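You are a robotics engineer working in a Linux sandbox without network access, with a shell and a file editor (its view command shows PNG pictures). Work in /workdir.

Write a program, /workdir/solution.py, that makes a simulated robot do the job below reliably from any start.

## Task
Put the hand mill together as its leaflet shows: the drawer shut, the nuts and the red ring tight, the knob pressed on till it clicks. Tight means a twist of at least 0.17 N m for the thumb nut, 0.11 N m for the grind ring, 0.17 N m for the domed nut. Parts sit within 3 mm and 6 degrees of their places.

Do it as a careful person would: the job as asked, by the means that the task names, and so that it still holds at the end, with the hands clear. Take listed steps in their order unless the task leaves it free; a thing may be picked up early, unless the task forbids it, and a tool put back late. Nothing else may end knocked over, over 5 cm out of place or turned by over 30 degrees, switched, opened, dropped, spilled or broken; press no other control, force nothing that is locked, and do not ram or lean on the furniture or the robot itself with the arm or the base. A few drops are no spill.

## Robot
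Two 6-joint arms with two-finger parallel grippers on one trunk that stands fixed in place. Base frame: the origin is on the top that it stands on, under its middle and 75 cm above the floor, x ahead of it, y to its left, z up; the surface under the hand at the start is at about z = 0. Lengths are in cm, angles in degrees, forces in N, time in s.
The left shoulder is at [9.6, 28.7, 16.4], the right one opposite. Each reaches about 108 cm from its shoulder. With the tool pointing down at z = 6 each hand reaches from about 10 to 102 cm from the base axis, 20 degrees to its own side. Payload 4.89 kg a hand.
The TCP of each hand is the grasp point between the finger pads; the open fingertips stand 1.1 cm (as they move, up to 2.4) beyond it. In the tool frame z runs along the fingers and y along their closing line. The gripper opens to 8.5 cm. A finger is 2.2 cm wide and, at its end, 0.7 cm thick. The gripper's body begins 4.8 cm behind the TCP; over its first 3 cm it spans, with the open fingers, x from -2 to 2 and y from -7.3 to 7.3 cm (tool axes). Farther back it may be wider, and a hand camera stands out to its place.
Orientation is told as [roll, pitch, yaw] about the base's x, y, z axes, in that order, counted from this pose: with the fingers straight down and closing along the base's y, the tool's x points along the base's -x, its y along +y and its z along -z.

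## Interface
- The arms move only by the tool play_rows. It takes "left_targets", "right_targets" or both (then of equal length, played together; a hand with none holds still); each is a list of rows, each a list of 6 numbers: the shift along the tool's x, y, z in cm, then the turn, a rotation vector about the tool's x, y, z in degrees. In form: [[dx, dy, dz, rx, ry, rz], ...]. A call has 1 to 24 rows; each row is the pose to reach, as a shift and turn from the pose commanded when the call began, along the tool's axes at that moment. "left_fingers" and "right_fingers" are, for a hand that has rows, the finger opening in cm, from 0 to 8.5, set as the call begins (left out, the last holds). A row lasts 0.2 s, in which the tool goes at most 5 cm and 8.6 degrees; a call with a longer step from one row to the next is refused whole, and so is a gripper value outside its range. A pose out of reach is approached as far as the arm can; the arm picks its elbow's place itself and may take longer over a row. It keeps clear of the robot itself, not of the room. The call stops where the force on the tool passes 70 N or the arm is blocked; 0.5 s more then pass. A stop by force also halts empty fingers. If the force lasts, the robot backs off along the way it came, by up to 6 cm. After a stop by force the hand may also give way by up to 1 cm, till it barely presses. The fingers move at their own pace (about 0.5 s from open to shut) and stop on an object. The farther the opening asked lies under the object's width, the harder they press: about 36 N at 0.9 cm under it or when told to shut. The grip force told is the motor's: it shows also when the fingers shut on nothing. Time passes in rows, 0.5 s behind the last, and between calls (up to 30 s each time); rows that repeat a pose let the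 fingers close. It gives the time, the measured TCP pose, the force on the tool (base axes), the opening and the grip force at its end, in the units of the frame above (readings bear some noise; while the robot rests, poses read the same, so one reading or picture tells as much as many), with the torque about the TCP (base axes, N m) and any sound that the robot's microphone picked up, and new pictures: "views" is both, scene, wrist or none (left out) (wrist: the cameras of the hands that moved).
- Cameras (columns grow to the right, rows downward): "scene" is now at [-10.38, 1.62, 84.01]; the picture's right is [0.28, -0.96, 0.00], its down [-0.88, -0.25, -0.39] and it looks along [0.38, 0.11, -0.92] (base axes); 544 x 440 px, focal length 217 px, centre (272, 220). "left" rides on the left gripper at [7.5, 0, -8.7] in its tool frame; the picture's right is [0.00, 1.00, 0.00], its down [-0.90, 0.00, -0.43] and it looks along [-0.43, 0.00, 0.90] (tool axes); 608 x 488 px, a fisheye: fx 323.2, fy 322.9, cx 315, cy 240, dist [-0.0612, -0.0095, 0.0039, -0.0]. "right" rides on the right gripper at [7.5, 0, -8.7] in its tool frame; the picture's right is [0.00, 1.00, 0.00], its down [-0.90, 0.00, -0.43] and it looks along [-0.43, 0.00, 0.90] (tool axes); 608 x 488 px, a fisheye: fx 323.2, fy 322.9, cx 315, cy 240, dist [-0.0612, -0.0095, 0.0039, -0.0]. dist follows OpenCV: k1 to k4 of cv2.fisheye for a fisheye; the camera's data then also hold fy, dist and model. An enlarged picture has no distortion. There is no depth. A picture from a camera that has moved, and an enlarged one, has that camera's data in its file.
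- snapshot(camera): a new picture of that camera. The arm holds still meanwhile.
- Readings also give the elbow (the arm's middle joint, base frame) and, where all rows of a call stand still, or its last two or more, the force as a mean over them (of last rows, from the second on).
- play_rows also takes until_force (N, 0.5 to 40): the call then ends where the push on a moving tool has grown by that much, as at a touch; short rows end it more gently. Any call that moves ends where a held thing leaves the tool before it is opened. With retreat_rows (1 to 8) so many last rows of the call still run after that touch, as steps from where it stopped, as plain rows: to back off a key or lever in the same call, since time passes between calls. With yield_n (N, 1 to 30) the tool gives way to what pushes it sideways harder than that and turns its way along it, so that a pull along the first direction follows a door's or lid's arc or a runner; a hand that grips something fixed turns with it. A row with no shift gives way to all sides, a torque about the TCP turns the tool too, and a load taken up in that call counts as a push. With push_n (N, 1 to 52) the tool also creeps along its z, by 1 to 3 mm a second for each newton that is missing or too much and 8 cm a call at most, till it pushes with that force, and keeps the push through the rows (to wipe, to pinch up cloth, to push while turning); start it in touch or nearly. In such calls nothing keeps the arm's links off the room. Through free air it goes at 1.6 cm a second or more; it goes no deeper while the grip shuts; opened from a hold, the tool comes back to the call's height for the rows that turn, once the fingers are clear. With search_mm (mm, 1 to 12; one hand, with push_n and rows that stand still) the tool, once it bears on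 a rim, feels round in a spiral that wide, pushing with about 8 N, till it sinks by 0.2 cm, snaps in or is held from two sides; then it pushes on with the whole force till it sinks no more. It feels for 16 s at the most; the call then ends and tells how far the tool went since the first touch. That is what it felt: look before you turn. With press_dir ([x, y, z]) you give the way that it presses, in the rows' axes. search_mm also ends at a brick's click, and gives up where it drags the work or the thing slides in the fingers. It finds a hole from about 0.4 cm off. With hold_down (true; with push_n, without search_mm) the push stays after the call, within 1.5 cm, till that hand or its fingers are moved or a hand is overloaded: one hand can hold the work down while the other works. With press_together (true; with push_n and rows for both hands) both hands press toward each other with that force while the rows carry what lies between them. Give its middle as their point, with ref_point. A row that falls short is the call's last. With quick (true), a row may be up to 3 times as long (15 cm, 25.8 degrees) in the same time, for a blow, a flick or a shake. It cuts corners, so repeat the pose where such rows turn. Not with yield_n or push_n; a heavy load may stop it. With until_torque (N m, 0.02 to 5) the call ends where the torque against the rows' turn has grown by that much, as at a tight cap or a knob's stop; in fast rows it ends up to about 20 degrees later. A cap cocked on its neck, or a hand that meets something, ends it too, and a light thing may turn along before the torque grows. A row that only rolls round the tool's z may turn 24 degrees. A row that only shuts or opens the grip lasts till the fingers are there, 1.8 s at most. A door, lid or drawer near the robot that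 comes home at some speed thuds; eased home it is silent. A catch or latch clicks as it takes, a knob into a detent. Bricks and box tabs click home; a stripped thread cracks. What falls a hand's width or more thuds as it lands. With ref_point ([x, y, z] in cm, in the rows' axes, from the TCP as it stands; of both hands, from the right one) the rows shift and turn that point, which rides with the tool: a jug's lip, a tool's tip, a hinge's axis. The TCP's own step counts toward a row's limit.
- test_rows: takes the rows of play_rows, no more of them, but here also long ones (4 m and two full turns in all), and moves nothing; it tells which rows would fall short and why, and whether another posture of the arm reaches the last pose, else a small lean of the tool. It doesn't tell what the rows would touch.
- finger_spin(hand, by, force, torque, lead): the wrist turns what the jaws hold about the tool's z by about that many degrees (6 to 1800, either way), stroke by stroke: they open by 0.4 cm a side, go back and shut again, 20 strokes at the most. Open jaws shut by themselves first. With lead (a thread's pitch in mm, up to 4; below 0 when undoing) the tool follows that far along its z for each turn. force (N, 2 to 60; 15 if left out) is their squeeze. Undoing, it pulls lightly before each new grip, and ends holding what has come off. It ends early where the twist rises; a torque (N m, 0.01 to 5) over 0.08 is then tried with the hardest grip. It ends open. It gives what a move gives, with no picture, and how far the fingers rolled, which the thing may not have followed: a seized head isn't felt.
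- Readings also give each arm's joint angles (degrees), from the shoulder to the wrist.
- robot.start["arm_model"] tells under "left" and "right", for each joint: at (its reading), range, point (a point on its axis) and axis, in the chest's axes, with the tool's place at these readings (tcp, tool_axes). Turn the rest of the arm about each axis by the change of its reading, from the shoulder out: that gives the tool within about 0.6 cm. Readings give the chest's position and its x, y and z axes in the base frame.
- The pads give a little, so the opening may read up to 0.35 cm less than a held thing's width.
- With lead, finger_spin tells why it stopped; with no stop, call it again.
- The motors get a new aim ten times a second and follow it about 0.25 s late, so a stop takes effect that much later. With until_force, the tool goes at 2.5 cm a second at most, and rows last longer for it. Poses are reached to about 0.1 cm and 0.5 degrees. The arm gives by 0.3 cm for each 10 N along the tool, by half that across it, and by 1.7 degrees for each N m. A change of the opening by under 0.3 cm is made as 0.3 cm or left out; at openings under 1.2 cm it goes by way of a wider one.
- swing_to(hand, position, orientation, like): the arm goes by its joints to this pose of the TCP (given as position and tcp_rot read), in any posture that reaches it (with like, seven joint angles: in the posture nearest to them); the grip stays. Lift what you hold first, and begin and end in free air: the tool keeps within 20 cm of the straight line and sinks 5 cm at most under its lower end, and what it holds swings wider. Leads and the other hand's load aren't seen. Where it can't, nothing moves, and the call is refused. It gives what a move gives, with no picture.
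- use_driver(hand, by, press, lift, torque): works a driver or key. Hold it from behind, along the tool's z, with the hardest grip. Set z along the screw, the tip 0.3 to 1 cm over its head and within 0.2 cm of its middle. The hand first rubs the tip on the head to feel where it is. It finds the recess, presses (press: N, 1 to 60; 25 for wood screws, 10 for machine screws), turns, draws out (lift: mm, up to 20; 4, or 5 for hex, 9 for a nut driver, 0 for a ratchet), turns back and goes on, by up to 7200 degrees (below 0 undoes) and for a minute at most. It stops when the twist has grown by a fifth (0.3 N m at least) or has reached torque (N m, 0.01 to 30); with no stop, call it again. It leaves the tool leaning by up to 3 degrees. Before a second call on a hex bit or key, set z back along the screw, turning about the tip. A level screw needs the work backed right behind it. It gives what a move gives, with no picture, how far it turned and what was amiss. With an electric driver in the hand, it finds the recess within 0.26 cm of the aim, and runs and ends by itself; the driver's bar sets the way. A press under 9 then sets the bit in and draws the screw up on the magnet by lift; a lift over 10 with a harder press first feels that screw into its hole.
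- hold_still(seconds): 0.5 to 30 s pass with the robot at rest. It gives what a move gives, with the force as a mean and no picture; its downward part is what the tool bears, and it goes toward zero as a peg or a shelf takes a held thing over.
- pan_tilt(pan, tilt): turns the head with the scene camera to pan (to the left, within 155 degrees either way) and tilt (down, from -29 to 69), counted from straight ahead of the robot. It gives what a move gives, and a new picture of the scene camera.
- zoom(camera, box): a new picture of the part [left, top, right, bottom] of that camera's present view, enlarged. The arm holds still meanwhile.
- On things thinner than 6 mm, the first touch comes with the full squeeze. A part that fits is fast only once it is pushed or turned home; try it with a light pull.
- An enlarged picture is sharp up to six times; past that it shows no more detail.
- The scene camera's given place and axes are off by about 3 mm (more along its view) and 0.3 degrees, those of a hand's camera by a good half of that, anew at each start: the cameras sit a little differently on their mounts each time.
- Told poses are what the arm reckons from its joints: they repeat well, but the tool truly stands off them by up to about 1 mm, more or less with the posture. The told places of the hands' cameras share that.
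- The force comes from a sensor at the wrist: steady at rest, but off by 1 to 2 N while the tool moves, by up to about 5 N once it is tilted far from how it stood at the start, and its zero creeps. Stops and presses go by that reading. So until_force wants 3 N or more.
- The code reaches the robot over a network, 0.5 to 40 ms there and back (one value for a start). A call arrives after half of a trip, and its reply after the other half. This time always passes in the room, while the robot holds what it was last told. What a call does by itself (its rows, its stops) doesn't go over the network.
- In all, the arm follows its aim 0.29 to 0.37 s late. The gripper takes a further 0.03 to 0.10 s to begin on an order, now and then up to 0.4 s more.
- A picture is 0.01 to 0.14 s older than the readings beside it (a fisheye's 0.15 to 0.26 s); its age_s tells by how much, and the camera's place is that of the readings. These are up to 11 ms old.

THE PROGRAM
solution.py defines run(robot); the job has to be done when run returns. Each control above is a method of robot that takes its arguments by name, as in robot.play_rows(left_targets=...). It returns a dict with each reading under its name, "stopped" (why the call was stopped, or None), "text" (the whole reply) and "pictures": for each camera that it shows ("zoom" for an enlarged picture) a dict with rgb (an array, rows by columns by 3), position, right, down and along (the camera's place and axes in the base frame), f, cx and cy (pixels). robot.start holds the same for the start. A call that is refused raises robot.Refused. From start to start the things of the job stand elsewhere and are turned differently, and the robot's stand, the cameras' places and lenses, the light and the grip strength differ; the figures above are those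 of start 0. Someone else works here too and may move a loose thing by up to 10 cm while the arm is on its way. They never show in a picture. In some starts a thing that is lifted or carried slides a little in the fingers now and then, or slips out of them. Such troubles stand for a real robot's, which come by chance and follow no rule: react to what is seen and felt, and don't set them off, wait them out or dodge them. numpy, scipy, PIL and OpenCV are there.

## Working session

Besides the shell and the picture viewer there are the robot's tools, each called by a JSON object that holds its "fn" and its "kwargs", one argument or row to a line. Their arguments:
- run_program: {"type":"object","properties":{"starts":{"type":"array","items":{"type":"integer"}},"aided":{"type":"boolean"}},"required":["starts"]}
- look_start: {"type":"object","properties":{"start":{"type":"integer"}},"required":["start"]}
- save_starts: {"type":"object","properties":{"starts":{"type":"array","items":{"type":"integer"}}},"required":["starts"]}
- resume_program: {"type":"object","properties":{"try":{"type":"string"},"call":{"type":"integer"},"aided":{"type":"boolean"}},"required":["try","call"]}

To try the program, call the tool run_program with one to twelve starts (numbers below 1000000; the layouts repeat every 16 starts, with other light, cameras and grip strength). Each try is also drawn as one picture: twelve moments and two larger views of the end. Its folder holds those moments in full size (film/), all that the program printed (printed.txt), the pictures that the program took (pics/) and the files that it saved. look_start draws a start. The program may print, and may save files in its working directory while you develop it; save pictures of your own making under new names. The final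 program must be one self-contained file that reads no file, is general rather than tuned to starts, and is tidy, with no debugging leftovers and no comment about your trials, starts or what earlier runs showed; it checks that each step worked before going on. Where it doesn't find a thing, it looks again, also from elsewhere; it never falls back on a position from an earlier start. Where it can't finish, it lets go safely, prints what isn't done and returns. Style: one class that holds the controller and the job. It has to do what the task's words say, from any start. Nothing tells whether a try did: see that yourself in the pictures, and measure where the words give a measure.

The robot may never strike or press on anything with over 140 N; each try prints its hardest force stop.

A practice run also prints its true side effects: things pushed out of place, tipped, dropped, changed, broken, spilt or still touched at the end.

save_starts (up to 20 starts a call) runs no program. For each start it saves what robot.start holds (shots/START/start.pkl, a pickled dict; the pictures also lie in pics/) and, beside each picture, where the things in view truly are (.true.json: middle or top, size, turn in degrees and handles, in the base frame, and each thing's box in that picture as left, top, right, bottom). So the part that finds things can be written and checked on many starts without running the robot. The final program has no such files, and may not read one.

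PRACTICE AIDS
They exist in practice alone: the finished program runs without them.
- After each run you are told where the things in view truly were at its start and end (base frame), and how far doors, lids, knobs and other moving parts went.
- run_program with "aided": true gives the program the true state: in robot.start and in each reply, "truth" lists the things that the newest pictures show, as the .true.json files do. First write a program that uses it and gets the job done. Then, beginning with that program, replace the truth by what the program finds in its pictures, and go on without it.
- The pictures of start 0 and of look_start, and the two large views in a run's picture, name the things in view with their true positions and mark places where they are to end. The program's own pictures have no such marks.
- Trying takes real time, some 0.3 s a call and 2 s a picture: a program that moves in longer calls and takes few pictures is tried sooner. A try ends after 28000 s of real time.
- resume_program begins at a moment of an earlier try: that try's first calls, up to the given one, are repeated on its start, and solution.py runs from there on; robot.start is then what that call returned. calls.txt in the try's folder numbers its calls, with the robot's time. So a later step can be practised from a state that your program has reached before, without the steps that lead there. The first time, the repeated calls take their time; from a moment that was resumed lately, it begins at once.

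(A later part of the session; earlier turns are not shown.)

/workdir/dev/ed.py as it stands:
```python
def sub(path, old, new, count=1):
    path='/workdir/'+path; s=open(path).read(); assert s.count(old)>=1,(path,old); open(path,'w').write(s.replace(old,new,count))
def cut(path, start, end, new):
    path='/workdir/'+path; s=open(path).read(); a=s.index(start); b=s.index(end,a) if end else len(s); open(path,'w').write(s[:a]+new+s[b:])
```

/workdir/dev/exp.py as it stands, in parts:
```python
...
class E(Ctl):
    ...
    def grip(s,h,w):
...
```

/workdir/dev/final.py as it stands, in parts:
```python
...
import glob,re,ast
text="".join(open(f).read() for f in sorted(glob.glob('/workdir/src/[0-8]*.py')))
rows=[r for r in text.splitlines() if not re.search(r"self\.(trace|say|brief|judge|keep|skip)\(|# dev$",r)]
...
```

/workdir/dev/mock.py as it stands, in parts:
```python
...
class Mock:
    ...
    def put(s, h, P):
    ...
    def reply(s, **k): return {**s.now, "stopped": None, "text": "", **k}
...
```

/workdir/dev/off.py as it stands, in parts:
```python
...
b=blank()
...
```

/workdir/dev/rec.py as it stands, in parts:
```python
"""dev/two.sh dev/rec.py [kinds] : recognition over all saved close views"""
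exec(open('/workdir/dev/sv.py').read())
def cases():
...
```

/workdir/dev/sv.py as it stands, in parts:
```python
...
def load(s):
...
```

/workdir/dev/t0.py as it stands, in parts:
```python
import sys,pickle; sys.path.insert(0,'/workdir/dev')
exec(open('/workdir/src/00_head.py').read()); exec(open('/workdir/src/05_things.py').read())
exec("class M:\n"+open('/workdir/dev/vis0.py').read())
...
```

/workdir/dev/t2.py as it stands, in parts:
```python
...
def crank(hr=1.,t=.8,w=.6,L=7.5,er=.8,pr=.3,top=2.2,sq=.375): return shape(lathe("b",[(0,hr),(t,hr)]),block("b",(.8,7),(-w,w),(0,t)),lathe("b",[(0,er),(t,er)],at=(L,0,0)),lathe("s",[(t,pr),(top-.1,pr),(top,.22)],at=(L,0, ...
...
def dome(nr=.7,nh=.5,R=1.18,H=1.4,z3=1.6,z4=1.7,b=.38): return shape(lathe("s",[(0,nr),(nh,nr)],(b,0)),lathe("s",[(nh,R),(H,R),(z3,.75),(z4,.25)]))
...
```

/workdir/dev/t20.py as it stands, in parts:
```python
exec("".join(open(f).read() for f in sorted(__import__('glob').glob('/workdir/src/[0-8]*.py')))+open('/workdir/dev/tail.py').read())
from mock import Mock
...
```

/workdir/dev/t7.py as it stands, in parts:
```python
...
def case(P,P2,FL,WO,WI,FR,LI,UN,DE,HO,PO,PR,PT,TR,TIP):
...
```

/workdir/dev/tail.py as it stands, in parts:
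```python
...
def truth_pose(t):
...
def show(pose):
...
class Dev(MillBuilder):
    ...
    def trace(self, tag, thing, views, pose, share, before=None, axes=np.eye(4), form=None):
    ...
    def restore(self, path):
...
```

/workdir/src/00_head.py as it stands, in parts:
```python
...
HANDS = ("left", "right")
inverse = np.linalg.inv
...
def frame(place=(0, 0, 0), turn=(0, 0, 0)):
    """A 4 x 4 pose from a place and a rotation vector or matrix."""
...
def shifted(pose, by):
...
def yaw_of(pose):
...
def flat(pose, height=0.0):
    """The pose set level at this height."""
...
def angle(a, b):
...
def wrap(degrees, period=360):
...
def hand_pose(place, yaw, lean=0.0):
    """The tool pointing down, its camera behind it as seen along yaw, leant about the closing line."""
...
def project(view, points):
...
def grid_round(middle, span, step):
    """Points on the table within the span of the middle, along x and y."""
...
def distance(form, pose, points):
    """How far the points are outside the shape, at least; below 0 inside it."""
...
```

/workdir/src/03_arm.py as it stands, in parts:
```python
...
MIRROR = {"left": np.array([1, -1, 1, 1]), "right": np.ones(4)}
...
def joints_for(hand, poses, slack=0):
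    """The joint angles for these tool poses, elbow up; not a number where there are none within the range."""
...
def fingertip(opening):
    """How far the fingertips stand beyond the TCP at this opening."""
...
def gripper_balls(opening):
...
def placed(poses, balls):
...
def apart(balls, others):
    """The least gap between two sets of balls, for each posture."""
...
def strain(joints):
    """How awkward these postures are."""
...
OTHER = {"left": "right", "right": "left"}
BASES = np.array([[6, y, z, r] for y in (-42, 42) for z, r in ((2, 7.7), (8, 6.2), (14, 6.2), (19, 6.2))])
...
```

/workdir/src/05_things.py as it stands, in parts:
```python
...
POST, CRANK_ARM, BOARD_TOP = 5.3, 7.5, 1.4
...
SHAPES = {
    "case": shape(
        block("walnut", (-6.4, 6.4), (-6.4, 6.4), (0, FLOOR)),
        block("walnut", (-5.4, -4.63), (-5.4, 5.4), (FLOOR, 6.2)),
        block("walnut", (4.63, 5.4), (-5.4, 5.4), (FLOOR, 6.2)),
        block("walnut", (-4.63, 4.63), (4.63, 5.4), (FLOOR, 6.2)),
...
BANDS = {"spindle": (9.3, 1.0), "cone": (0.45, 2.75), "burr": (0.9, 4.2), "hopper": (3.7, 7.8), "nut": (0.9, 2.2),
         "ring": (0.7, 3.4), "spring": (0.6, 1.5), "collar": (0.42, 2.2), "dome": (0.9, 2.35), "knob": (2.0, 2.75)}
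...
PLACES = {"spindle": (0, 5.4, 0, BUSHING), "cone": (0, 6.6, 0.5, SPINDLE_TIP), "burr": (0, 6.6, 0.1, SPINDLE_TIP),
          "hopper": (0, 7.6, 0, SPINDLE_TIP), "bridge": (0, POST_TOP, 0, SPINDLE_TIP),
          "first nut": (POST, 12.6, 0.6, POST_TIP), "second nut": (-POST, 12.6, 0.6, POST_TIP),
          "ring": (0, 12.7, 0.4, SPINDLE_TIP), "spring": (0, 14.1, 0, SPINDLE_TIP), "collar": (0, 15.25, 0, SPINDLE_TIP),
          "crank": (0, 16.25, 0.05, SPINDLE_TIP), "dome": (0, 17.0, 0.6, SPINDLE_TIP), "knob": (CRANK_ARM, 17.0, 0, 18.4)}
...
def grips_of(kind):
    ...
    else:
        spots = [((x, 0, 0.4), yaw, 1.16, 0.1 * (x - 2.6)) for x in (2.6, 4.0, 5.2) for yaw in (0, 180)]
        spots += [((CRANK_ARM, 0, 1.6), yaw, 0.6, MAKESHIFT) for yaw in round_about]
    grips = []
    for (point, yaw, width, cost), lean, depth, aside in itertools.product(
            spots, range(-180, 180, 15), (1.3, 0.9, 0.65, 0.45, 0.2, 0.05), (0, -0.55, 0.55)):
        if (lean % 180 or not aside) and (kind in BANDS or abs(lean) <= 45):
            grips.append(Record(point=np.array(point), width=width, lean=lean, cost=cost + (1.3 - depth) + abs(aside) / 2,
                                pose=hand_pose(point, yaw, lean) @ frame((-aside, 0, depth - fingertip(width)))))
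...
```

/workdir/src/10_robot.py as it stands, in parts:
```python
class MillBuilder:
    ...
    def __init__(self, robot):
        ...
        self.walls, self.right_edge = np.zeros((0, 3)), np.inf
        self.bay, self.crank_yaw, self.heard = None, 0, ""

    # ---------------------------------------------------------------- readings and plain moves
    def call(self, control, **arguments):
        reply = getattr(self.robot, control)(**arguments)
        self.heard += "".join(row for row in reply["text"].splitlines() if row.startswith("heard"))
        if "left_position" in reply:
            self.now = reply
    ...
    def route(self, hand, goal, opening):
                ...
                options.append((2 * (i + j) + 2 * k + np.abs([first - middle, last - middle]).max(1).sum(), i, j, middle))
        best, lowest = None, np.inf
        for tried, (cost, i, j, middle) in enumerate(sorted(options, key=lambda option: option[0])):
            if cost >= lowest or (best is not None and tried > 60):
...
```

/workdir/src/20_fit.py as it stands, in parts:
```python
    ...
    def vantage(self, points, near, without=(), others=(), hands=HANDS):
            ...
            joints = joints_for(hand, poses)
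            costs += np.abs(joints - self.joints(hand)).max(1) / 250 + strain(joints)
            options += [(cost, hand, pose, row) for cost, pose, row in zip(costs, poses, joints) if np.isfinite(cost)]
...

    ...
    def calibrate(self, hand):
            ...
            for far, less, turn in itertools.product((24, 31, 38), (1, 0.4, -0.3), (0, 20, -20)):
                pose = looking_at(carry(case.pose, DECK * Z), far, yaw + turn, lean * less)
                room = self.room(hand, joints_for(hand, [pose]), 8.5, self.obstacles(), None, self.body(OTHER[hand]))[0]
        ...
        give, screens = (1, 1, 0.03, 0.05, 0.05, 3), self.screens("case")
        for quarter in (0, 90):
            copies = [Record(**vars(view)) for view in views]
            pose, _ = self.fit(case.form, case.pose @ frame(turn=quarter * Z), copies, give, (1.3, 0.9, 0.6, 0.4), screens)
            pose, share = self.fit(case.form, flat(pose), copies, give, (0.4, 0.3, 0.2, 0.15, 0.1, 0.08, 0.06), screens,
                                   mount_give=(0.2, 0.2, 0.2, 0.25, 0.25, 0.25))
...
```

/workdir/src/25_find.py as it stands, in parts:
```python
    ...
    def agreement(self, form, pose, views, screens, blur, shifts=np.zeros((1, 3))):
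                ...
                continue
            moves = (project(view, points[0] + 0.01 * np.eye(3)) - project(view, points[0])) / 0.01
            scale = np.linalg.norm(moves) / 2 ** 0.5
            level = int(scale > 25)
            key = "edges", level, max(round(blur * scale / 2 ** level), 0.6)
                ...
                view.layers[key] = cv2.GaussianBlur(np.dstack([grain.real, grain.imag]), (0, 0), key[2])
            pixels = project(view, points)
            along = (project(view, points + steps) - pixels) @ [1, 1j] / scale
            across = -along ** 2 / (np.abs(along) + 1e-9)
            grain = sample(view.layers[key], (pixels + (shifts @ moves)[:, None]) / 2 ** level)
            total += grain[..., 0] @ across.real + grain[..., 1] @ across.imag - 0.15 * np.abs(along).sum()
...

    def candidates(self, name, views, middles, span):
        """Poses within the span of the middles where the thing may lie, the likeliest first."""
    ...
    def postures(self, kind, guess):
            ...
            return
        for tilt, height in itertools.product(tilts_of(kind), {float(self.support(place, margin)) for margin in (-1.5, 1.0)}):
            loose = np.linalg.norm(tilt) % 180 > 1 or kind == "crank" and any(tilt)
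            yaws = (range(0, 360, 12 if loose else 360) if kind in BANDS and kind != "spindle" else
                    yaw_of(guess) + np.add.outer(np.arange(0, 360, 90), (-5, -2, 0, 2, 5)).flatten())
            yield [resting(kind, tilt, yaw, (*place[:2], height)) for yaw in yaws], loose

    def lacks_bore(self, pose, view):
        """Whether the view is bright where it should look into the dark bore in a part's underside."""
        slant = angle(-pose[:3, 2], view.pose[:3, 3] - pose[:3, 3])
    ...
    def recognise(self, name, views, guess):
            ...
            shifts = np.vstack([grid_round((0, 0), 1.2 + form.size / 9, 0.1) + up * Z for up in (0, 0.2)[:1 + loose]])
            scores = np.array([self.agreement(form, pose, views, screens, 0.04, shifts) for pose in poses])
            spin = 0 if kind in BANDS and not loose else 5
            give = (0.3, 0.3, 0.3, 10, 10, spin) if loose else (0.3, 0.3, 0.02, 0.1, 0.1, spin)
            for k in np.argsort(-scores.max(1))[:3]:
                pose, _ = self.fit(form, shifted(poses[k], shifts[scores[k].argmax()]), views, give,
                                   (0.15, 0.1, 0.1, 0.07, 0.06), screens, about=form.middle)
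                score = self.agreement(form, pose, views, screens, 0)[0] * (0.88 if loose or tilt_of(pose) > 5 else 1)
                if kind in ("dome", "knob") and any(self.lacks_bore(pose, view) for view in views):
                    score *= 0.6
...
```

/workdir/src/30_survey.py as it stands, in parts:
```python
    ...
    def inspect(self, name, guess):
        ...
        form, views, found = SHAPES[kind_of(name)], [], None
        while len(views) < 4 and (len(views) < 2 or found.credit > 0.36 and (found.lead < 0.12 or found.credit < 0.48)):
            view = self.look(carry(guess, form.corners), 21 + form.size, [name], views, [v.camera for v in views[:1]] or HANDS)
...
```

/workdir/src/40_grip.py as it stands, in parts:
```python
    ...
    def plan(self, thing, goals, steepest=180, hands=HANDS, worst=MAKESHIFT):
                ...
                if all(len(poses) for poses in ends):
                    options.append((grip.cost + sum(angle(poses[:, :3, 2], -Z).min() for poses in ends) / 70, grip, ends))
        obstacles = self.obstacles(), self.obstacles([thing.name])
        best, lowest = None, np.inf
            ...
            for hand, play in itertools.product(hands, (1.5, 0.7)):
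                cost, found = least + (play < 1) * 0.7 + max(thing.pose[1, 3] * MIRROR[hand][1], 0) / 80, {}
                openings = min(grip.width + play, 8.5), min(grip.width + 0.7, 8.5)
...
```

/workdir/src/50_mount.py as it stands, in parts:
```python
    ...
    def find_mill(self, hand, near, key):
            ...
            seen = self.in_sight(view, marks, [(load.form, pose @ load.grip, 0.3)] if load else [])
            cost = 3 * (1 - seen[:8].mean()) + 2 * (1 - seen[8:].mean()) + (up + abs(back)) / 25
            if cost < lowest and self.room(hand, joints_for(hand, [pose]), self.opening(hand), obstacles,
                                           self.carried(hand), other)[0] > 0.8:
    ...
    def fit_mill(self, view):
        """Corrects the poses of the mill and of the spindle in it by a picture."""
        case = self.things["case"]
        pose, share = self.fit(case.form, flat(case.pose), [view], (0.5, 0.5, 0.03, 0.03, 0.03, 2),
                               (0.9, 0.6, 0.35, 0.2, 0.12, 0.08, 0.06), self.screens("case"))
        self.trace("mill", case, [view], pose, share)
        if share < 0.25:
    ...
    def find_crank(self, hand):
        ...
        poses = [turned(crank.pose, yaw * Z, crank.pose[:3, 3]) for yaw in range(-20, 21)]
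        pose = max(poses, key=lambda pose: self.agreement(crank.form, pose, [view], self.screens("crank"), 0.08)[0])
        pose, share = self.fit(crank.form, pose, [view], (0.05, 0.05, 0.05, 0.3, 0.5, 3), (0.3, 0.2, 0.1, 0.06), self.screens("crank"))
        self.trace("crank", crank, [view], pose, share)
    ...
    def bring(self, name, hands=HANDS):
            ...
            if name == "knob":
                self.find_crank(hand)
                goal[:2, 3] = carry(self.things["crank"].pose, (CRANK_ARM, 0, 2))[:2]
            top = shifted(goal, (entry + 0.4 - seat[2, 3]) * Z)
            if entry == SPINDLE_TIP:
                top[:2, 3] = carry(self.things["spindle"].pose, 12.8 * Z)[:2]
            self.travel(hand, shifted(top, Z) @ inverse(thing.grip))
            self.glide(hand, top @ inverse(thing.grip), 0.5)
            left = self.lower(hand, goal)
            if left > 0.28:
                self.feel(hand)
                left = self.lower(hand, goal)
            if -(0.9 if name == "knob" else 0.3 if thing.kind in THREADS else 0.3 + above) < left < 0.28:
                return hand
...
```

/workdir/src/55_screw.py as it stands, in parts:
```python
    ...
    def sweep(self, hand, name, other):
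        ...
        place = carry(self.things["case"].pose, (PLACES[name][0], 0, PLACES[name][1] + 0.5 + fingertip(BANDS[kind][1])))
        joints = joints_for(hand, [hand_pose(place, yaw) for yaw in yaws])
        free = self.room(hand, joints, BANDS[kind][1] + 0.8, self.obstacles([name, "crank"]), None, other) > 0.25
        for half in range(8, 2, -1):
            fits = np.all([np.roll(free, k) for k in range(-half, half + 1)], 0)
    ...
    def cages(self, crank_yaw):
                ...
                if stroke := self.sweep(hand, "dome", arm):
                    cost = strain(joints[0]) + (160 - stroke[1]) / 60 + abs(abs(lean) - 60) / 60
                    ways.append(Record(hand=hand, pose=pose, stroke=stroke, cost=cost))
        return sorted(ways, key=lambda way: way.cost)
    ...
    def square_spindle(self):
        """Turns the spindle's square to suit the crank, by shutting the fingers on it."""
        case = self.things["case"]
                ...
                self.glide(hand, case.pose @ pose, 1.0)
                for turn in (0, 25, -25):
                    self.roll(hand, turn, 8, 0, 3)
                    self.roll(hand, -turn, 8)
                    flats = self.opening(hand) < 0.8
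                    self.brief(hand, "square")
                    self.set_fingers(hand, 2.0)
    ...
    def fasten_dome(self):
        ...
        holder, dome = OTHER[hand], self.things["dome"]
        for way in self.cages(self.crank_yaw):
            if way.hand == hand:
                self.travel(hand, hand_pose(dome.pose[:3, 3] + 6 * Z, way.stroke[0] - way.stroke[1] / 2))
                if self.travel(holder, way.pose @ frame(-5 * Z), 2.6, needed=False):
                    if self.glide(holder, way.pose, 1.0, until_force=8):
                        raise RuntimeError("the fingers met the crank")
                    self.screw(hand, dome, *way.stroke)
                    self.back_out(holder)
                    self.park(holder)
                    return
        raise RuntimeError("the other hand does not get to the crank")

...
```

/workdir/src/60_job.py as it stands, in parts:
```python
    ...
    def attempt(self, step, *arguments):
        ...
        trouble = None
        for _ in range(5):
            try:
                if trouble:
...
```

View /workdir/pics/a.png

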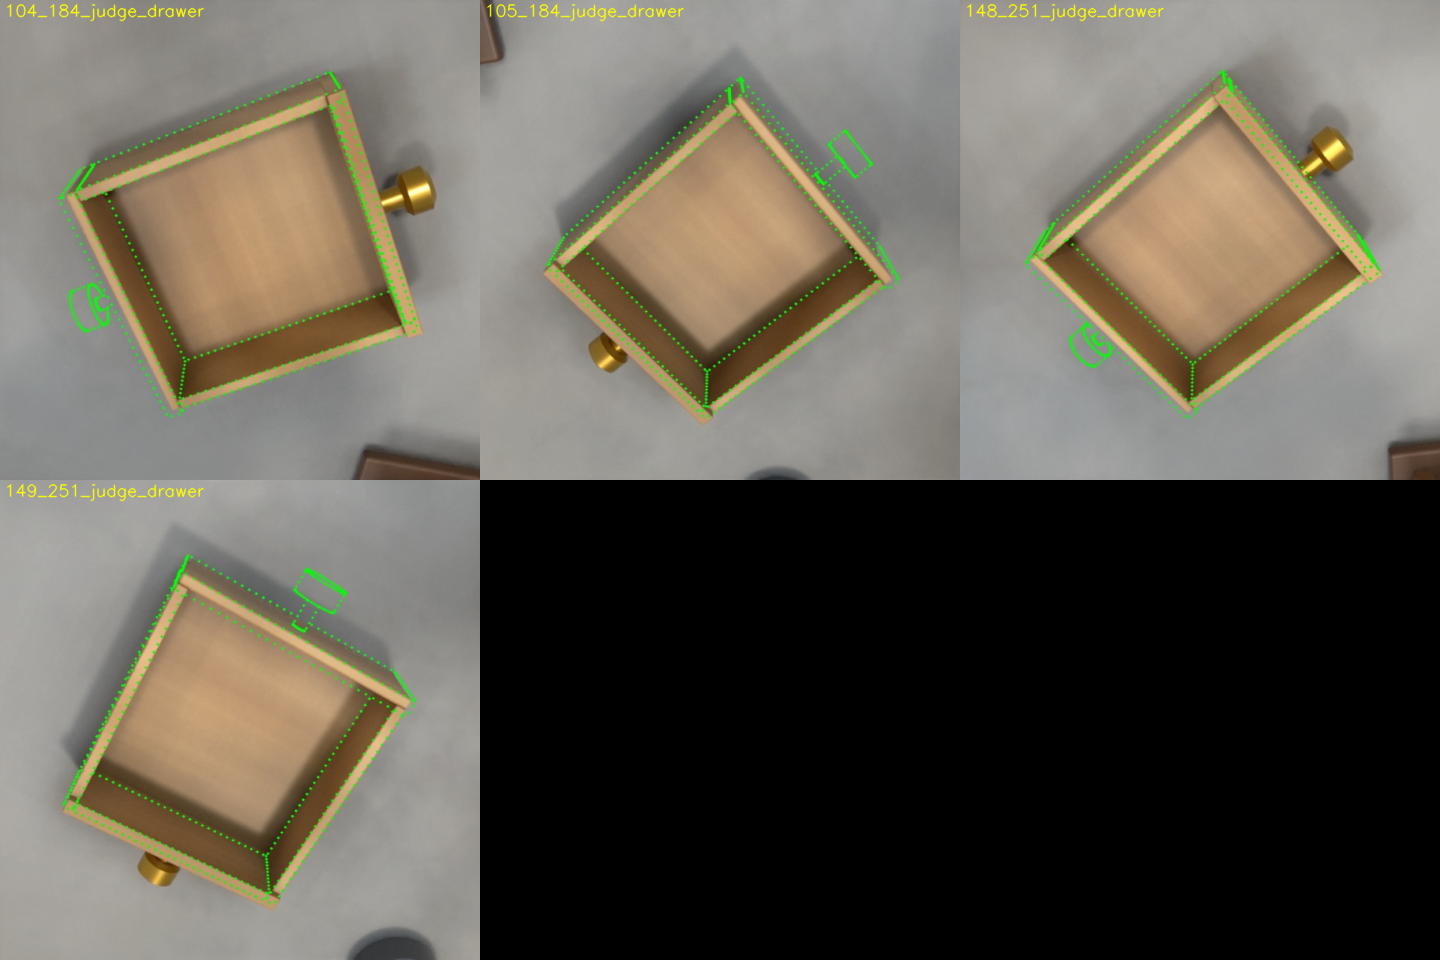

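```bash
cd /workdir && cp -r src /tmp/src_040 && cat > /tmp/p1.py <<'EOF'
import sys; sys.path.insert(0,'/workdir/dev')
from ed import *
# --- agreement with a Jacobian for each point, and a coarse search
sub('src/25_find.py','''            moves = (project(view, points[0] + 0.01 * np.eye(3)) - project(view, points[0])) / 0.01
            scale = np.linalg.norm(moves) / 2 ** 0.5
''','''            pixels = project(view, points)
            moves = (project(view, points + 0.01 * np.eye(3)[:, None]) - pixels) / 0.01
            scale = np.linalg.norm(moves) / (2 * len(points)) ** 0.5
''')
sub('src/25_find.py','''            pixels = project(view, points)
            along = (project''','''            along = (project''')
sub('src/25_find.py','(pixels + (shifts @ moves)[:, None]) / 2 ** level','(pixels + np.tensordot(shifts, moves, 1)) / 2 ** level')
sub('src/25_find.py','''    def candidates(self''','''    def likeliest(self, form, poses, views, screens, blur, shifts=np.zeros((1, 3)), count=1):
        """Of these poses, each with any of the shifts, those whose outlines run best along the edges."""
        scores = np.array([self.agreement(form, pose, views, screens, blur, shifts) for pose in poses])
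        return [shifted(poses[k], shifts[scores[k].argmax()]) for k in np.argsort(-scores.max(1))[:count]]

    def candidates(self''')
cut('src/25_find.py','''        for tilt, height in itertools.product(tilts_of(kind)''','''    def lacks_bore''','''        for tilt, height in itertools.product(tilts_of(kind), {float(self.support(place, margin)) for margin in (-1.5, 1.0)}):
            loose = np.linalg.norm(tilt) % 180 > 1 or kind == "crank" and any(tilt)
            groups = ([range(0, 360, 12 if loose else 360)] if kind in BANDS and kind != "spindle" else
                      yaw_of(guess) + np.add.outer(np.arange(0, 360, 90), (-5, -2, 0, 2, 5)))
            for yaws in groups:
                yield [resting(kind, tilt, yaw, (*place[:2], height)) for yaw in yaws], loose

''')
cut('src/25_find.py','''            scores = np.array([self.agreement(form, pose, views, screens, 0.04''','''                score = self.agreement''','''            spin = 0 if kind in BANDS and not loose else 5
            give = (0.3, 0.3, 0.3, 10, 10, spin) if loose else (0.3, 0.3, 0.02, 0.1, 0.1, spin)
            for pose in self.likeliest(form, poses, views, screens, 0.04, shifts, 3 if len(poses) > 5 else 1):
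                pose, _ = self.fit(form, pose, views, give, (0.15, 0.1, 0.1, 0.07, 0.06), screens, about=form.middle)
                if loose and kind in BANDS and abs(wrap(tilt_of(pose), 180)) < 12:
                    continue
''')
# --- calibrate from a coarse search
sub('src/20_fit.py','''        for quarter in (0, 90):
            copies = [Record(**vars(view)) for view in views]
            pose, _ = self.fit(case.form, case.pose @ frame(turn=quarter * Z), copies, give, (1.3, 0.9, 0.6, 0.4), screens)
''','''        poses = [case.pose @ frame(turn=yaw * Z) for yaw in range(-44, 45, 4)]
        rough, = self.likeliest(case.form, poses, views, screens, 0.2, grid_round((0, 0), 3, 0.3))
        for quarter in (0, 90):
            copies = [Record(**vars(view)) for view in views]
            pose, _ = self.fit(case.form, rough @ frame(turn=quarter * Z), copies, give, (0.9, 0.6, 0.4), screens)
''')
cut('src/50_mount.py','''        case = self.things["case"]
        pose, share = self.fit(case.form, flat(case.pose), [view]''','''        self.trace("mill"''','''        case, screens = self.things["case"], self.screens("case")
        give, reaches = (0.5, 0.5, 0.03, 0.03, 0.03, 2), (0.9, 0.6, 0.35, 0.2, 0.12, 0.08, 0.06)
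        pose, share = self.fit(case.form, flat(case.pose), [view], give, reaches, screens)
        if share < 0.45:
            poses, screens = [flat(case.pose) @ frame(turn=yaw * Z) for yaw in range(-18, 19, 2)], self.screens("case", *PLACES)
            rough, = self.likeliest(case.form, poses, [view], screens, 0.12, grid_round((0, 0), 2.4, 0.2))
            pose, share = max((pose, share), self.fit(case.form, rough, [view], give, reaches[2:], screens), key=lambda one: one[1])
''')
sub('src/50_mount.py','''        pose = max(poses, key=lambda pose: self.agreement(crank.form, pose, [view], self.screens("crank"), 0.08)[0])
''','''        pose, = self.likeliest(crank.form, poses, [view], self.screens("crank"), 0.08)
''')
# --- grips: the shut pads must clear the part itself
sub('src/05_things.py','''        spots = [((x, 0, 0.4), yaw, 1.16, 0.1 * (x - 2.6)) for x in (2.6, 4.0, 5.2) for yaw in (0, 180)]
        spots += [((CRANK_ARM, 0, 1.6), yaw, 0.6, MAKESHIFT) for yaw in round_about]
''','''        spots = [((x, 0, 0.4), yaw, 1.16, 0.1 * (x - 2.6)) for x in (2.6, 4.0, 5.2) for yaw in (0, 180)]
        spots += [((x, 0, z), yaw, width, MAKESHIFT) for yaw in round_about
                  for x, z, width in ((0, 0.4, 2.0), (CRANK_ARM, 0.4, 1.6), (CRANK_ARM, 1.6, 0.6))]
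''')
cut('src/05_things.py','''            grips.append(Record(point''',None,'''            pose = hand_pose(point, yaw, lean) @ frame((-aside, 0, depth - fingertip(width)))
            balls = placed(pose, gripper_balls(round(width, 1)))
            if kind in BANDS or (distance(SHAPES[kind], np.eye(4), balls[:, :3]) > balls[:, 3] - 0.12).all():
                grips.append(Record(point=np.array(point), width=width, lean=lean, pose=pose,
                                    cost=cost + (1.3 - depth) + abs(aside) / 2))
    return grips


''')
EOF
python /tmp/p1.py && cat > /tmp/t.py <<'EOF'
exec(open('/workdir/dev/off.py').read())
import collections
for k in ('case','drawer','bridge','crank'):
    t0=time.time(); G=grips_of(k); c=collections.Counter((tuple(g.point),g.width) for g in G); print(k,f"{time.time()-t0:.1f}s",dict(c))
# calibrate data
for f in sorted(glob.glob('/workdir/runs/040*/dbg/*calibrated_case.pkl'))[::2]:
    d=pickle.load(open(f,'rb')); V=d['views']; t=[t for t in d['truth'] if t['name']=='mill case'][0]; T=truth_pose(t)
    b.things={n:new_thing(n,p) for n,p in d['things'].items()}
    for v in V: v.pose=v.told.copy()
    rng=np.random.default_rng(1); g=shifted(T@frame(turn=rng.uniform(-44,44)*Z),rng.uniform(-2.5,2.5,3)*[1,1,0])
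    t0=time.time(); r,=b.likeliest(SHAPES['case'],[g@frame(turn=y*Z) for y in range(-44,45,4)],V,b.screens('case'),.2,grid_round((0,0),3,.3))
    print(f[14:25],len(V),r[:2,3]-T[:2,3],round(wrap(yaw_of(r)-yaw_of(T),90),1),f"{time.time()-t0:.1f}s")
EOF
python /tmp/t.py | sed 's/np.float64//g'; FROM=40 dev/two.sh dev/rec.py drawer crank bridge nut
```

```text
case 0.1s {(((-5.3), (0.0), (10.2)), 1.18): 228, (((5.3), (0.0), (10.2)), 1.18): 228}
drawer 0.1s {(((-4.32), (-2.8), (2.8)), 0.38): 138, (((4.32), (-2.8), (2.8)), 0.38): 138, (((0.0), (4.68), (2.8)), 0.35): 224, (((0.0), (-4.56), (2.8)), 0.58): 116}
bridge 0.2s {(((0.0), (0.0), (0.4)), 2.4): 228, (((2.9), (0.0), (0.4)), 2.4): 228, (((-2.9), (0.0), (0.4)), 2.4): 228, (((0.0), (0.0), (1.35)), 1.65): 456}
crank 0.6s {(((2.6), (0.0), (0.4)), 1.16): 216, (((4.0), (0.0), (0.4)), 1.16): 226, (((5.2), (0.0), (0.4)), 1.16): 216, (((0.0), (0.0), (0.4)), 2.0): 404, (((7.5), (0.0), (0.4)), 1.6): 332, (((7.5), (0.0), (1.6)), 0.6): 812}
040_start65 5 [0.15 0.02] 1.0 1.4s
040_start66 5 [-0.15  0.02] 1.0 1.3s
040_start67 5 [-0.15  0.02] 1.0 1.3s
040_start68 5 [-0.15  0.02] 1.0 1.3s
040_start69 5 [-0.15  0.02] 1.0 1.2s
040_start70 5 [0.15 0.02] 1.0 1.2s
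040_start71 5 [-0.15  0.02] 1.0 1.2s
040_start71 5 [-0.15  0.02] 1.0 1.3s
040_start71 5 [-0.15  0.02] 1.0 1.2s
040_start73 5 [0.15 0.02] 1.0 1.2s
040_start74 5 [0.15 0.02] 1.0 1.3s
040_start76 5 [0.15 0.02] 1.0 1.2s
040_start77 5 [0.15 0.02] 1.0 1.3s
040_start78 5 [0.15 0.02] 1.0 1.2s
nut 28 score [0.73 1.08] lead [0.27 0.5 ]
bridge 10 score [0.94 1.15] lead [0.45 0.63]
drawer 15 score [0.96 1.03] lead [0.18 0.28]
crank 13 score [1.   1.16] lead [0.36 0.45]
1.9s each
crank 15 score [0.96 1.14] lead [0.34 0.43]
drawer 13 score [0.86 1.  ] lead [0.19 0.29]
nut 22 score [0.79 1.09] lead [0.39 0.51]
bridge 15 score [1.01 1.12] lead [0.35 0.67]
2.0s each
```

```bash
cd /workdir && cat > /tmp/p2.py <<'EOF'
import sys; sys.path.insert(0,'/workdir/dev')
from ed import *
sub('src/30_survey.py','found.lead < 0.12','found.lead < 0.16')
# --- the square
sub('src/55_screw.py','''                for turn in (0, 25, -25):
                    self.roll(hand, turn, 8, 0, 3)
                    self.roll(hand, -turn, 8)
                    flats = self.opening(hand) < 0.8
''','''                for turn in (0, 30, -30, 45):
                    self.roll(hand, turn, 15)
                    self.roll(hand, -turn, 8, 0.45, 5)
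                    flats = 0.62 < self.opening(hand) < 0.78
''')
sub('src/55_screw.py','''        """Turns the spindle's square to suit the crank, by shutting the fingers on it."""''',
'''        """Turns the spindle's square to suit the crank, by shutting the fingers on it. Where they meet
        its corners, they try from another side."""''')
# --- holding the crank
sub('src/55_screw.py','''        joints = joints_for(hand, [hand_pose(place, yaw) for yaw in yaws])
        free = self.room(hand, joints, BANDS[kind][1] + 0.8, self.obstacles([name, "crank"]), None, other) > 0.25
''','''        obstacles, free = self.obstacles([name, "crank"]), True
        for up in (2.5, 0):
            joints = joints_for(hand, [hand_pose(place + up * Z, yaw) for yaw in yaws])
            free &= self.room(hand, joints, BANDS[kind][1] + 0.8, obstacles, None, other) > 0.25
''')
sub('src/55_screw.py','''abs(abs(lean) - 60) / 60
''','''abs(abs(lean) - 60) / 60 + self.whim()
''')
sub('src/55_screw.py','''        for way in self.cages(self.crank_yaw):
            if way.hand == hand:
                self.travel(hand, hand_pose(dome.pose[:3, 3] + 6 * Z, way.stroke[0] - way.stroke[1] / 2))
                if self.travel(holder, way.pose @ frame(-5 * Z), 2.6, needed=False):
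                    if self.glide(holder, way.pose, 1.0, until_force=8):
                        raise RuntimeError("the fingers met the crank")
                    self.screw(hand, dome, *way.stroke)
                    self.back_out(holder)
                    self.park(holder)
                    return
''','''        self.find_crank(hand)
        self.park(hand)
        for way in self.cages(self.crank_yaw):
            if way.hand == hand and self.travel(holder, way.pose @ frame(-5 * Z), 2.6, needed=False):
                if self.glide(holder, way.pose, 1.0, until_force=8):
                    raise RuntimeError("the fingers met the crank")
                self.screw(hand, dome, *way.stroke)
                self.park(hand)
                self.back_out(holder)
                self.park(holder)
                return
''')
# --- whim
sub('src/10_robot.py','''        self.bay, self.crank_yaw, self.heard = None, 0, ""
''','''        self.bay, self.crank_yaw, self.heard = None, 0, ""
        self.failures, self.random = 0, np.random.default_rng(0)

    def whim(self, count=None):
        """Random costs that grow once a step has failed twice, so that the next try goes another way."""
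        return self.random.uniform(0, 0.7 * max(self.failures - 1, 0), count)
''')
sub('src/60_job.py','''        for _ in range(5):
            try:''','''        for self.failures in range(7):
            try:''')
sub('src/20_fit.py','costs += np.abs(joints - self.joints(hand)).max(1) / 250 + strain(joints)','costs += np.abs(joints - self.joints(hand)).max(1) / 250 + strain(joints) + self.whim(len(poses))')
sub('src/20_fit.py','DECK * Z), far, yaw + turn, lean * less)','DECK * Z), far, yaw + turn + 10 * self.whim(), lean * less)')
sub('src/40_grip.py','''                    options.append((grip.cost + sum(angle(poses[:, :3, 2], -Z).min() for poses in ends) / 70, grip, ends))
''','''                    slant = sum(angle(poses[:, :3, 2], -Z).min() for poses in ends)
                    options.append((grip.cost + slant / 70 + self.whim(), grip, ends))
''')
sub('src/40_grip.py','''        best, lowest = None, np.inf
        for least, grip, ends''','''        distaste = {hand: max(thing.pose[1, 3] * MIRROR[hand][1], 0) / 80 + 2 * self.whim() for hand in hands}
        best, lowest = None, np.inf
        for least, grip, ends''')
sub('src/40_grip.py','(play < 1) * 0.7 + max(thing.pose[1, 3] * MIRROR[hand][1], 0) / 80, {}','(play < 1) * 0.7 + distaste[hand], {}')
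sub('src/50_mount.py','(up + abs(back)) / 25\n','(up + abs(back)) / 25 + self.whim() / 2\n')
EOF
python /tmp/p2.py; cat > /tmp/t.py <<'EOF'
exec("".join(open(f).read() for f in sorted(__import__('glob').glob('/workdir/src/[0-8]*.py')))+open('/workdir/dev/tail.py').read())
from mock import Mock
import glob
m=Mock(globals(),67); b=Dev(m)
for h in HANDS: b.park(h)
b.restore('040_start67/state_3.pkl')
for h in HANDS: b.aim[h]=b.parked(h)[0]; m.put(h,b.aim[h])
b.now=m.reply(); b.failures=0
d=b.things['drawer']; print(show(d.pose), show(b.things['case'].pose), b.rest)
p=b.plan_drawer(d); print(p.hand,show(p.take),show(p.put))
h=p.hand; d.grip=inverse(p.grip.pose); b.load[h]=d
for up in (0,1.5,2.7,4,5.2,6.5,9,12):
    P=shifted(p.take,up*Z); j=joints_for(h,[P]); print(up,j[0].round(), b.room(h,j,.4,b.obstacles(),b.carried(h),b.body(OTHER[h])), b.room(h,j,.4,b.obstacles(),None,b.body(OTHER[h])), apart(placed(P,b.carried(h)),b.body(OTHER[h])),apart(placed(P,b.carried(h)),BASES))
EOF
python /tmp/t.py
```

```text
[17.72 24.51 -0.07 y122.9 t0.1] [39.54 17.37 0.04 y148.9 t0.1] {'left': np.float64(-12.5), 'right': 0}
right [22.42 22.42 5.18 y-147.1 t179.9] [47.37 21.99 6.40 y-121.1 t179.9]
0 [ 64.  33.  92. 125.  90.  31.] [-0.81] [1.56] 6.205155634665705 8.112223747849
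1.5 [ 64.  32.  92. 123.  90.  31.] [0.69] [1.14] 4.71837805605032 8.14770563696532
2.7 [ 64.  31.  91. 122.  90.  31.] [0.83] [0.83] 3.531671533822494 8.188728545798362
4 [ 64.  30.  90. 120.  90.  31.] [0.42] [0.64] 2.2499692766656283 8.288413857467813
5.2 [ 64.  29.  89. 119.  90.  31.] [-0.69] [0.61] 1.0720938705187004 8.46884774105618
6.5 [ 64.  28.  89. 117.  90.  31.] [-1.84] [0.74] -0.19513101787606146 8.75692045774753
9 [ 64.  27.  87. 114.  90.  31.] [-3.89] [1.43] -2.577559387029879 9.563550238584167
12 [ 64.  25.  84. 110.  90.  31.] [-5.53] [2.47] -4.9969608378131545 9.612223747849
```

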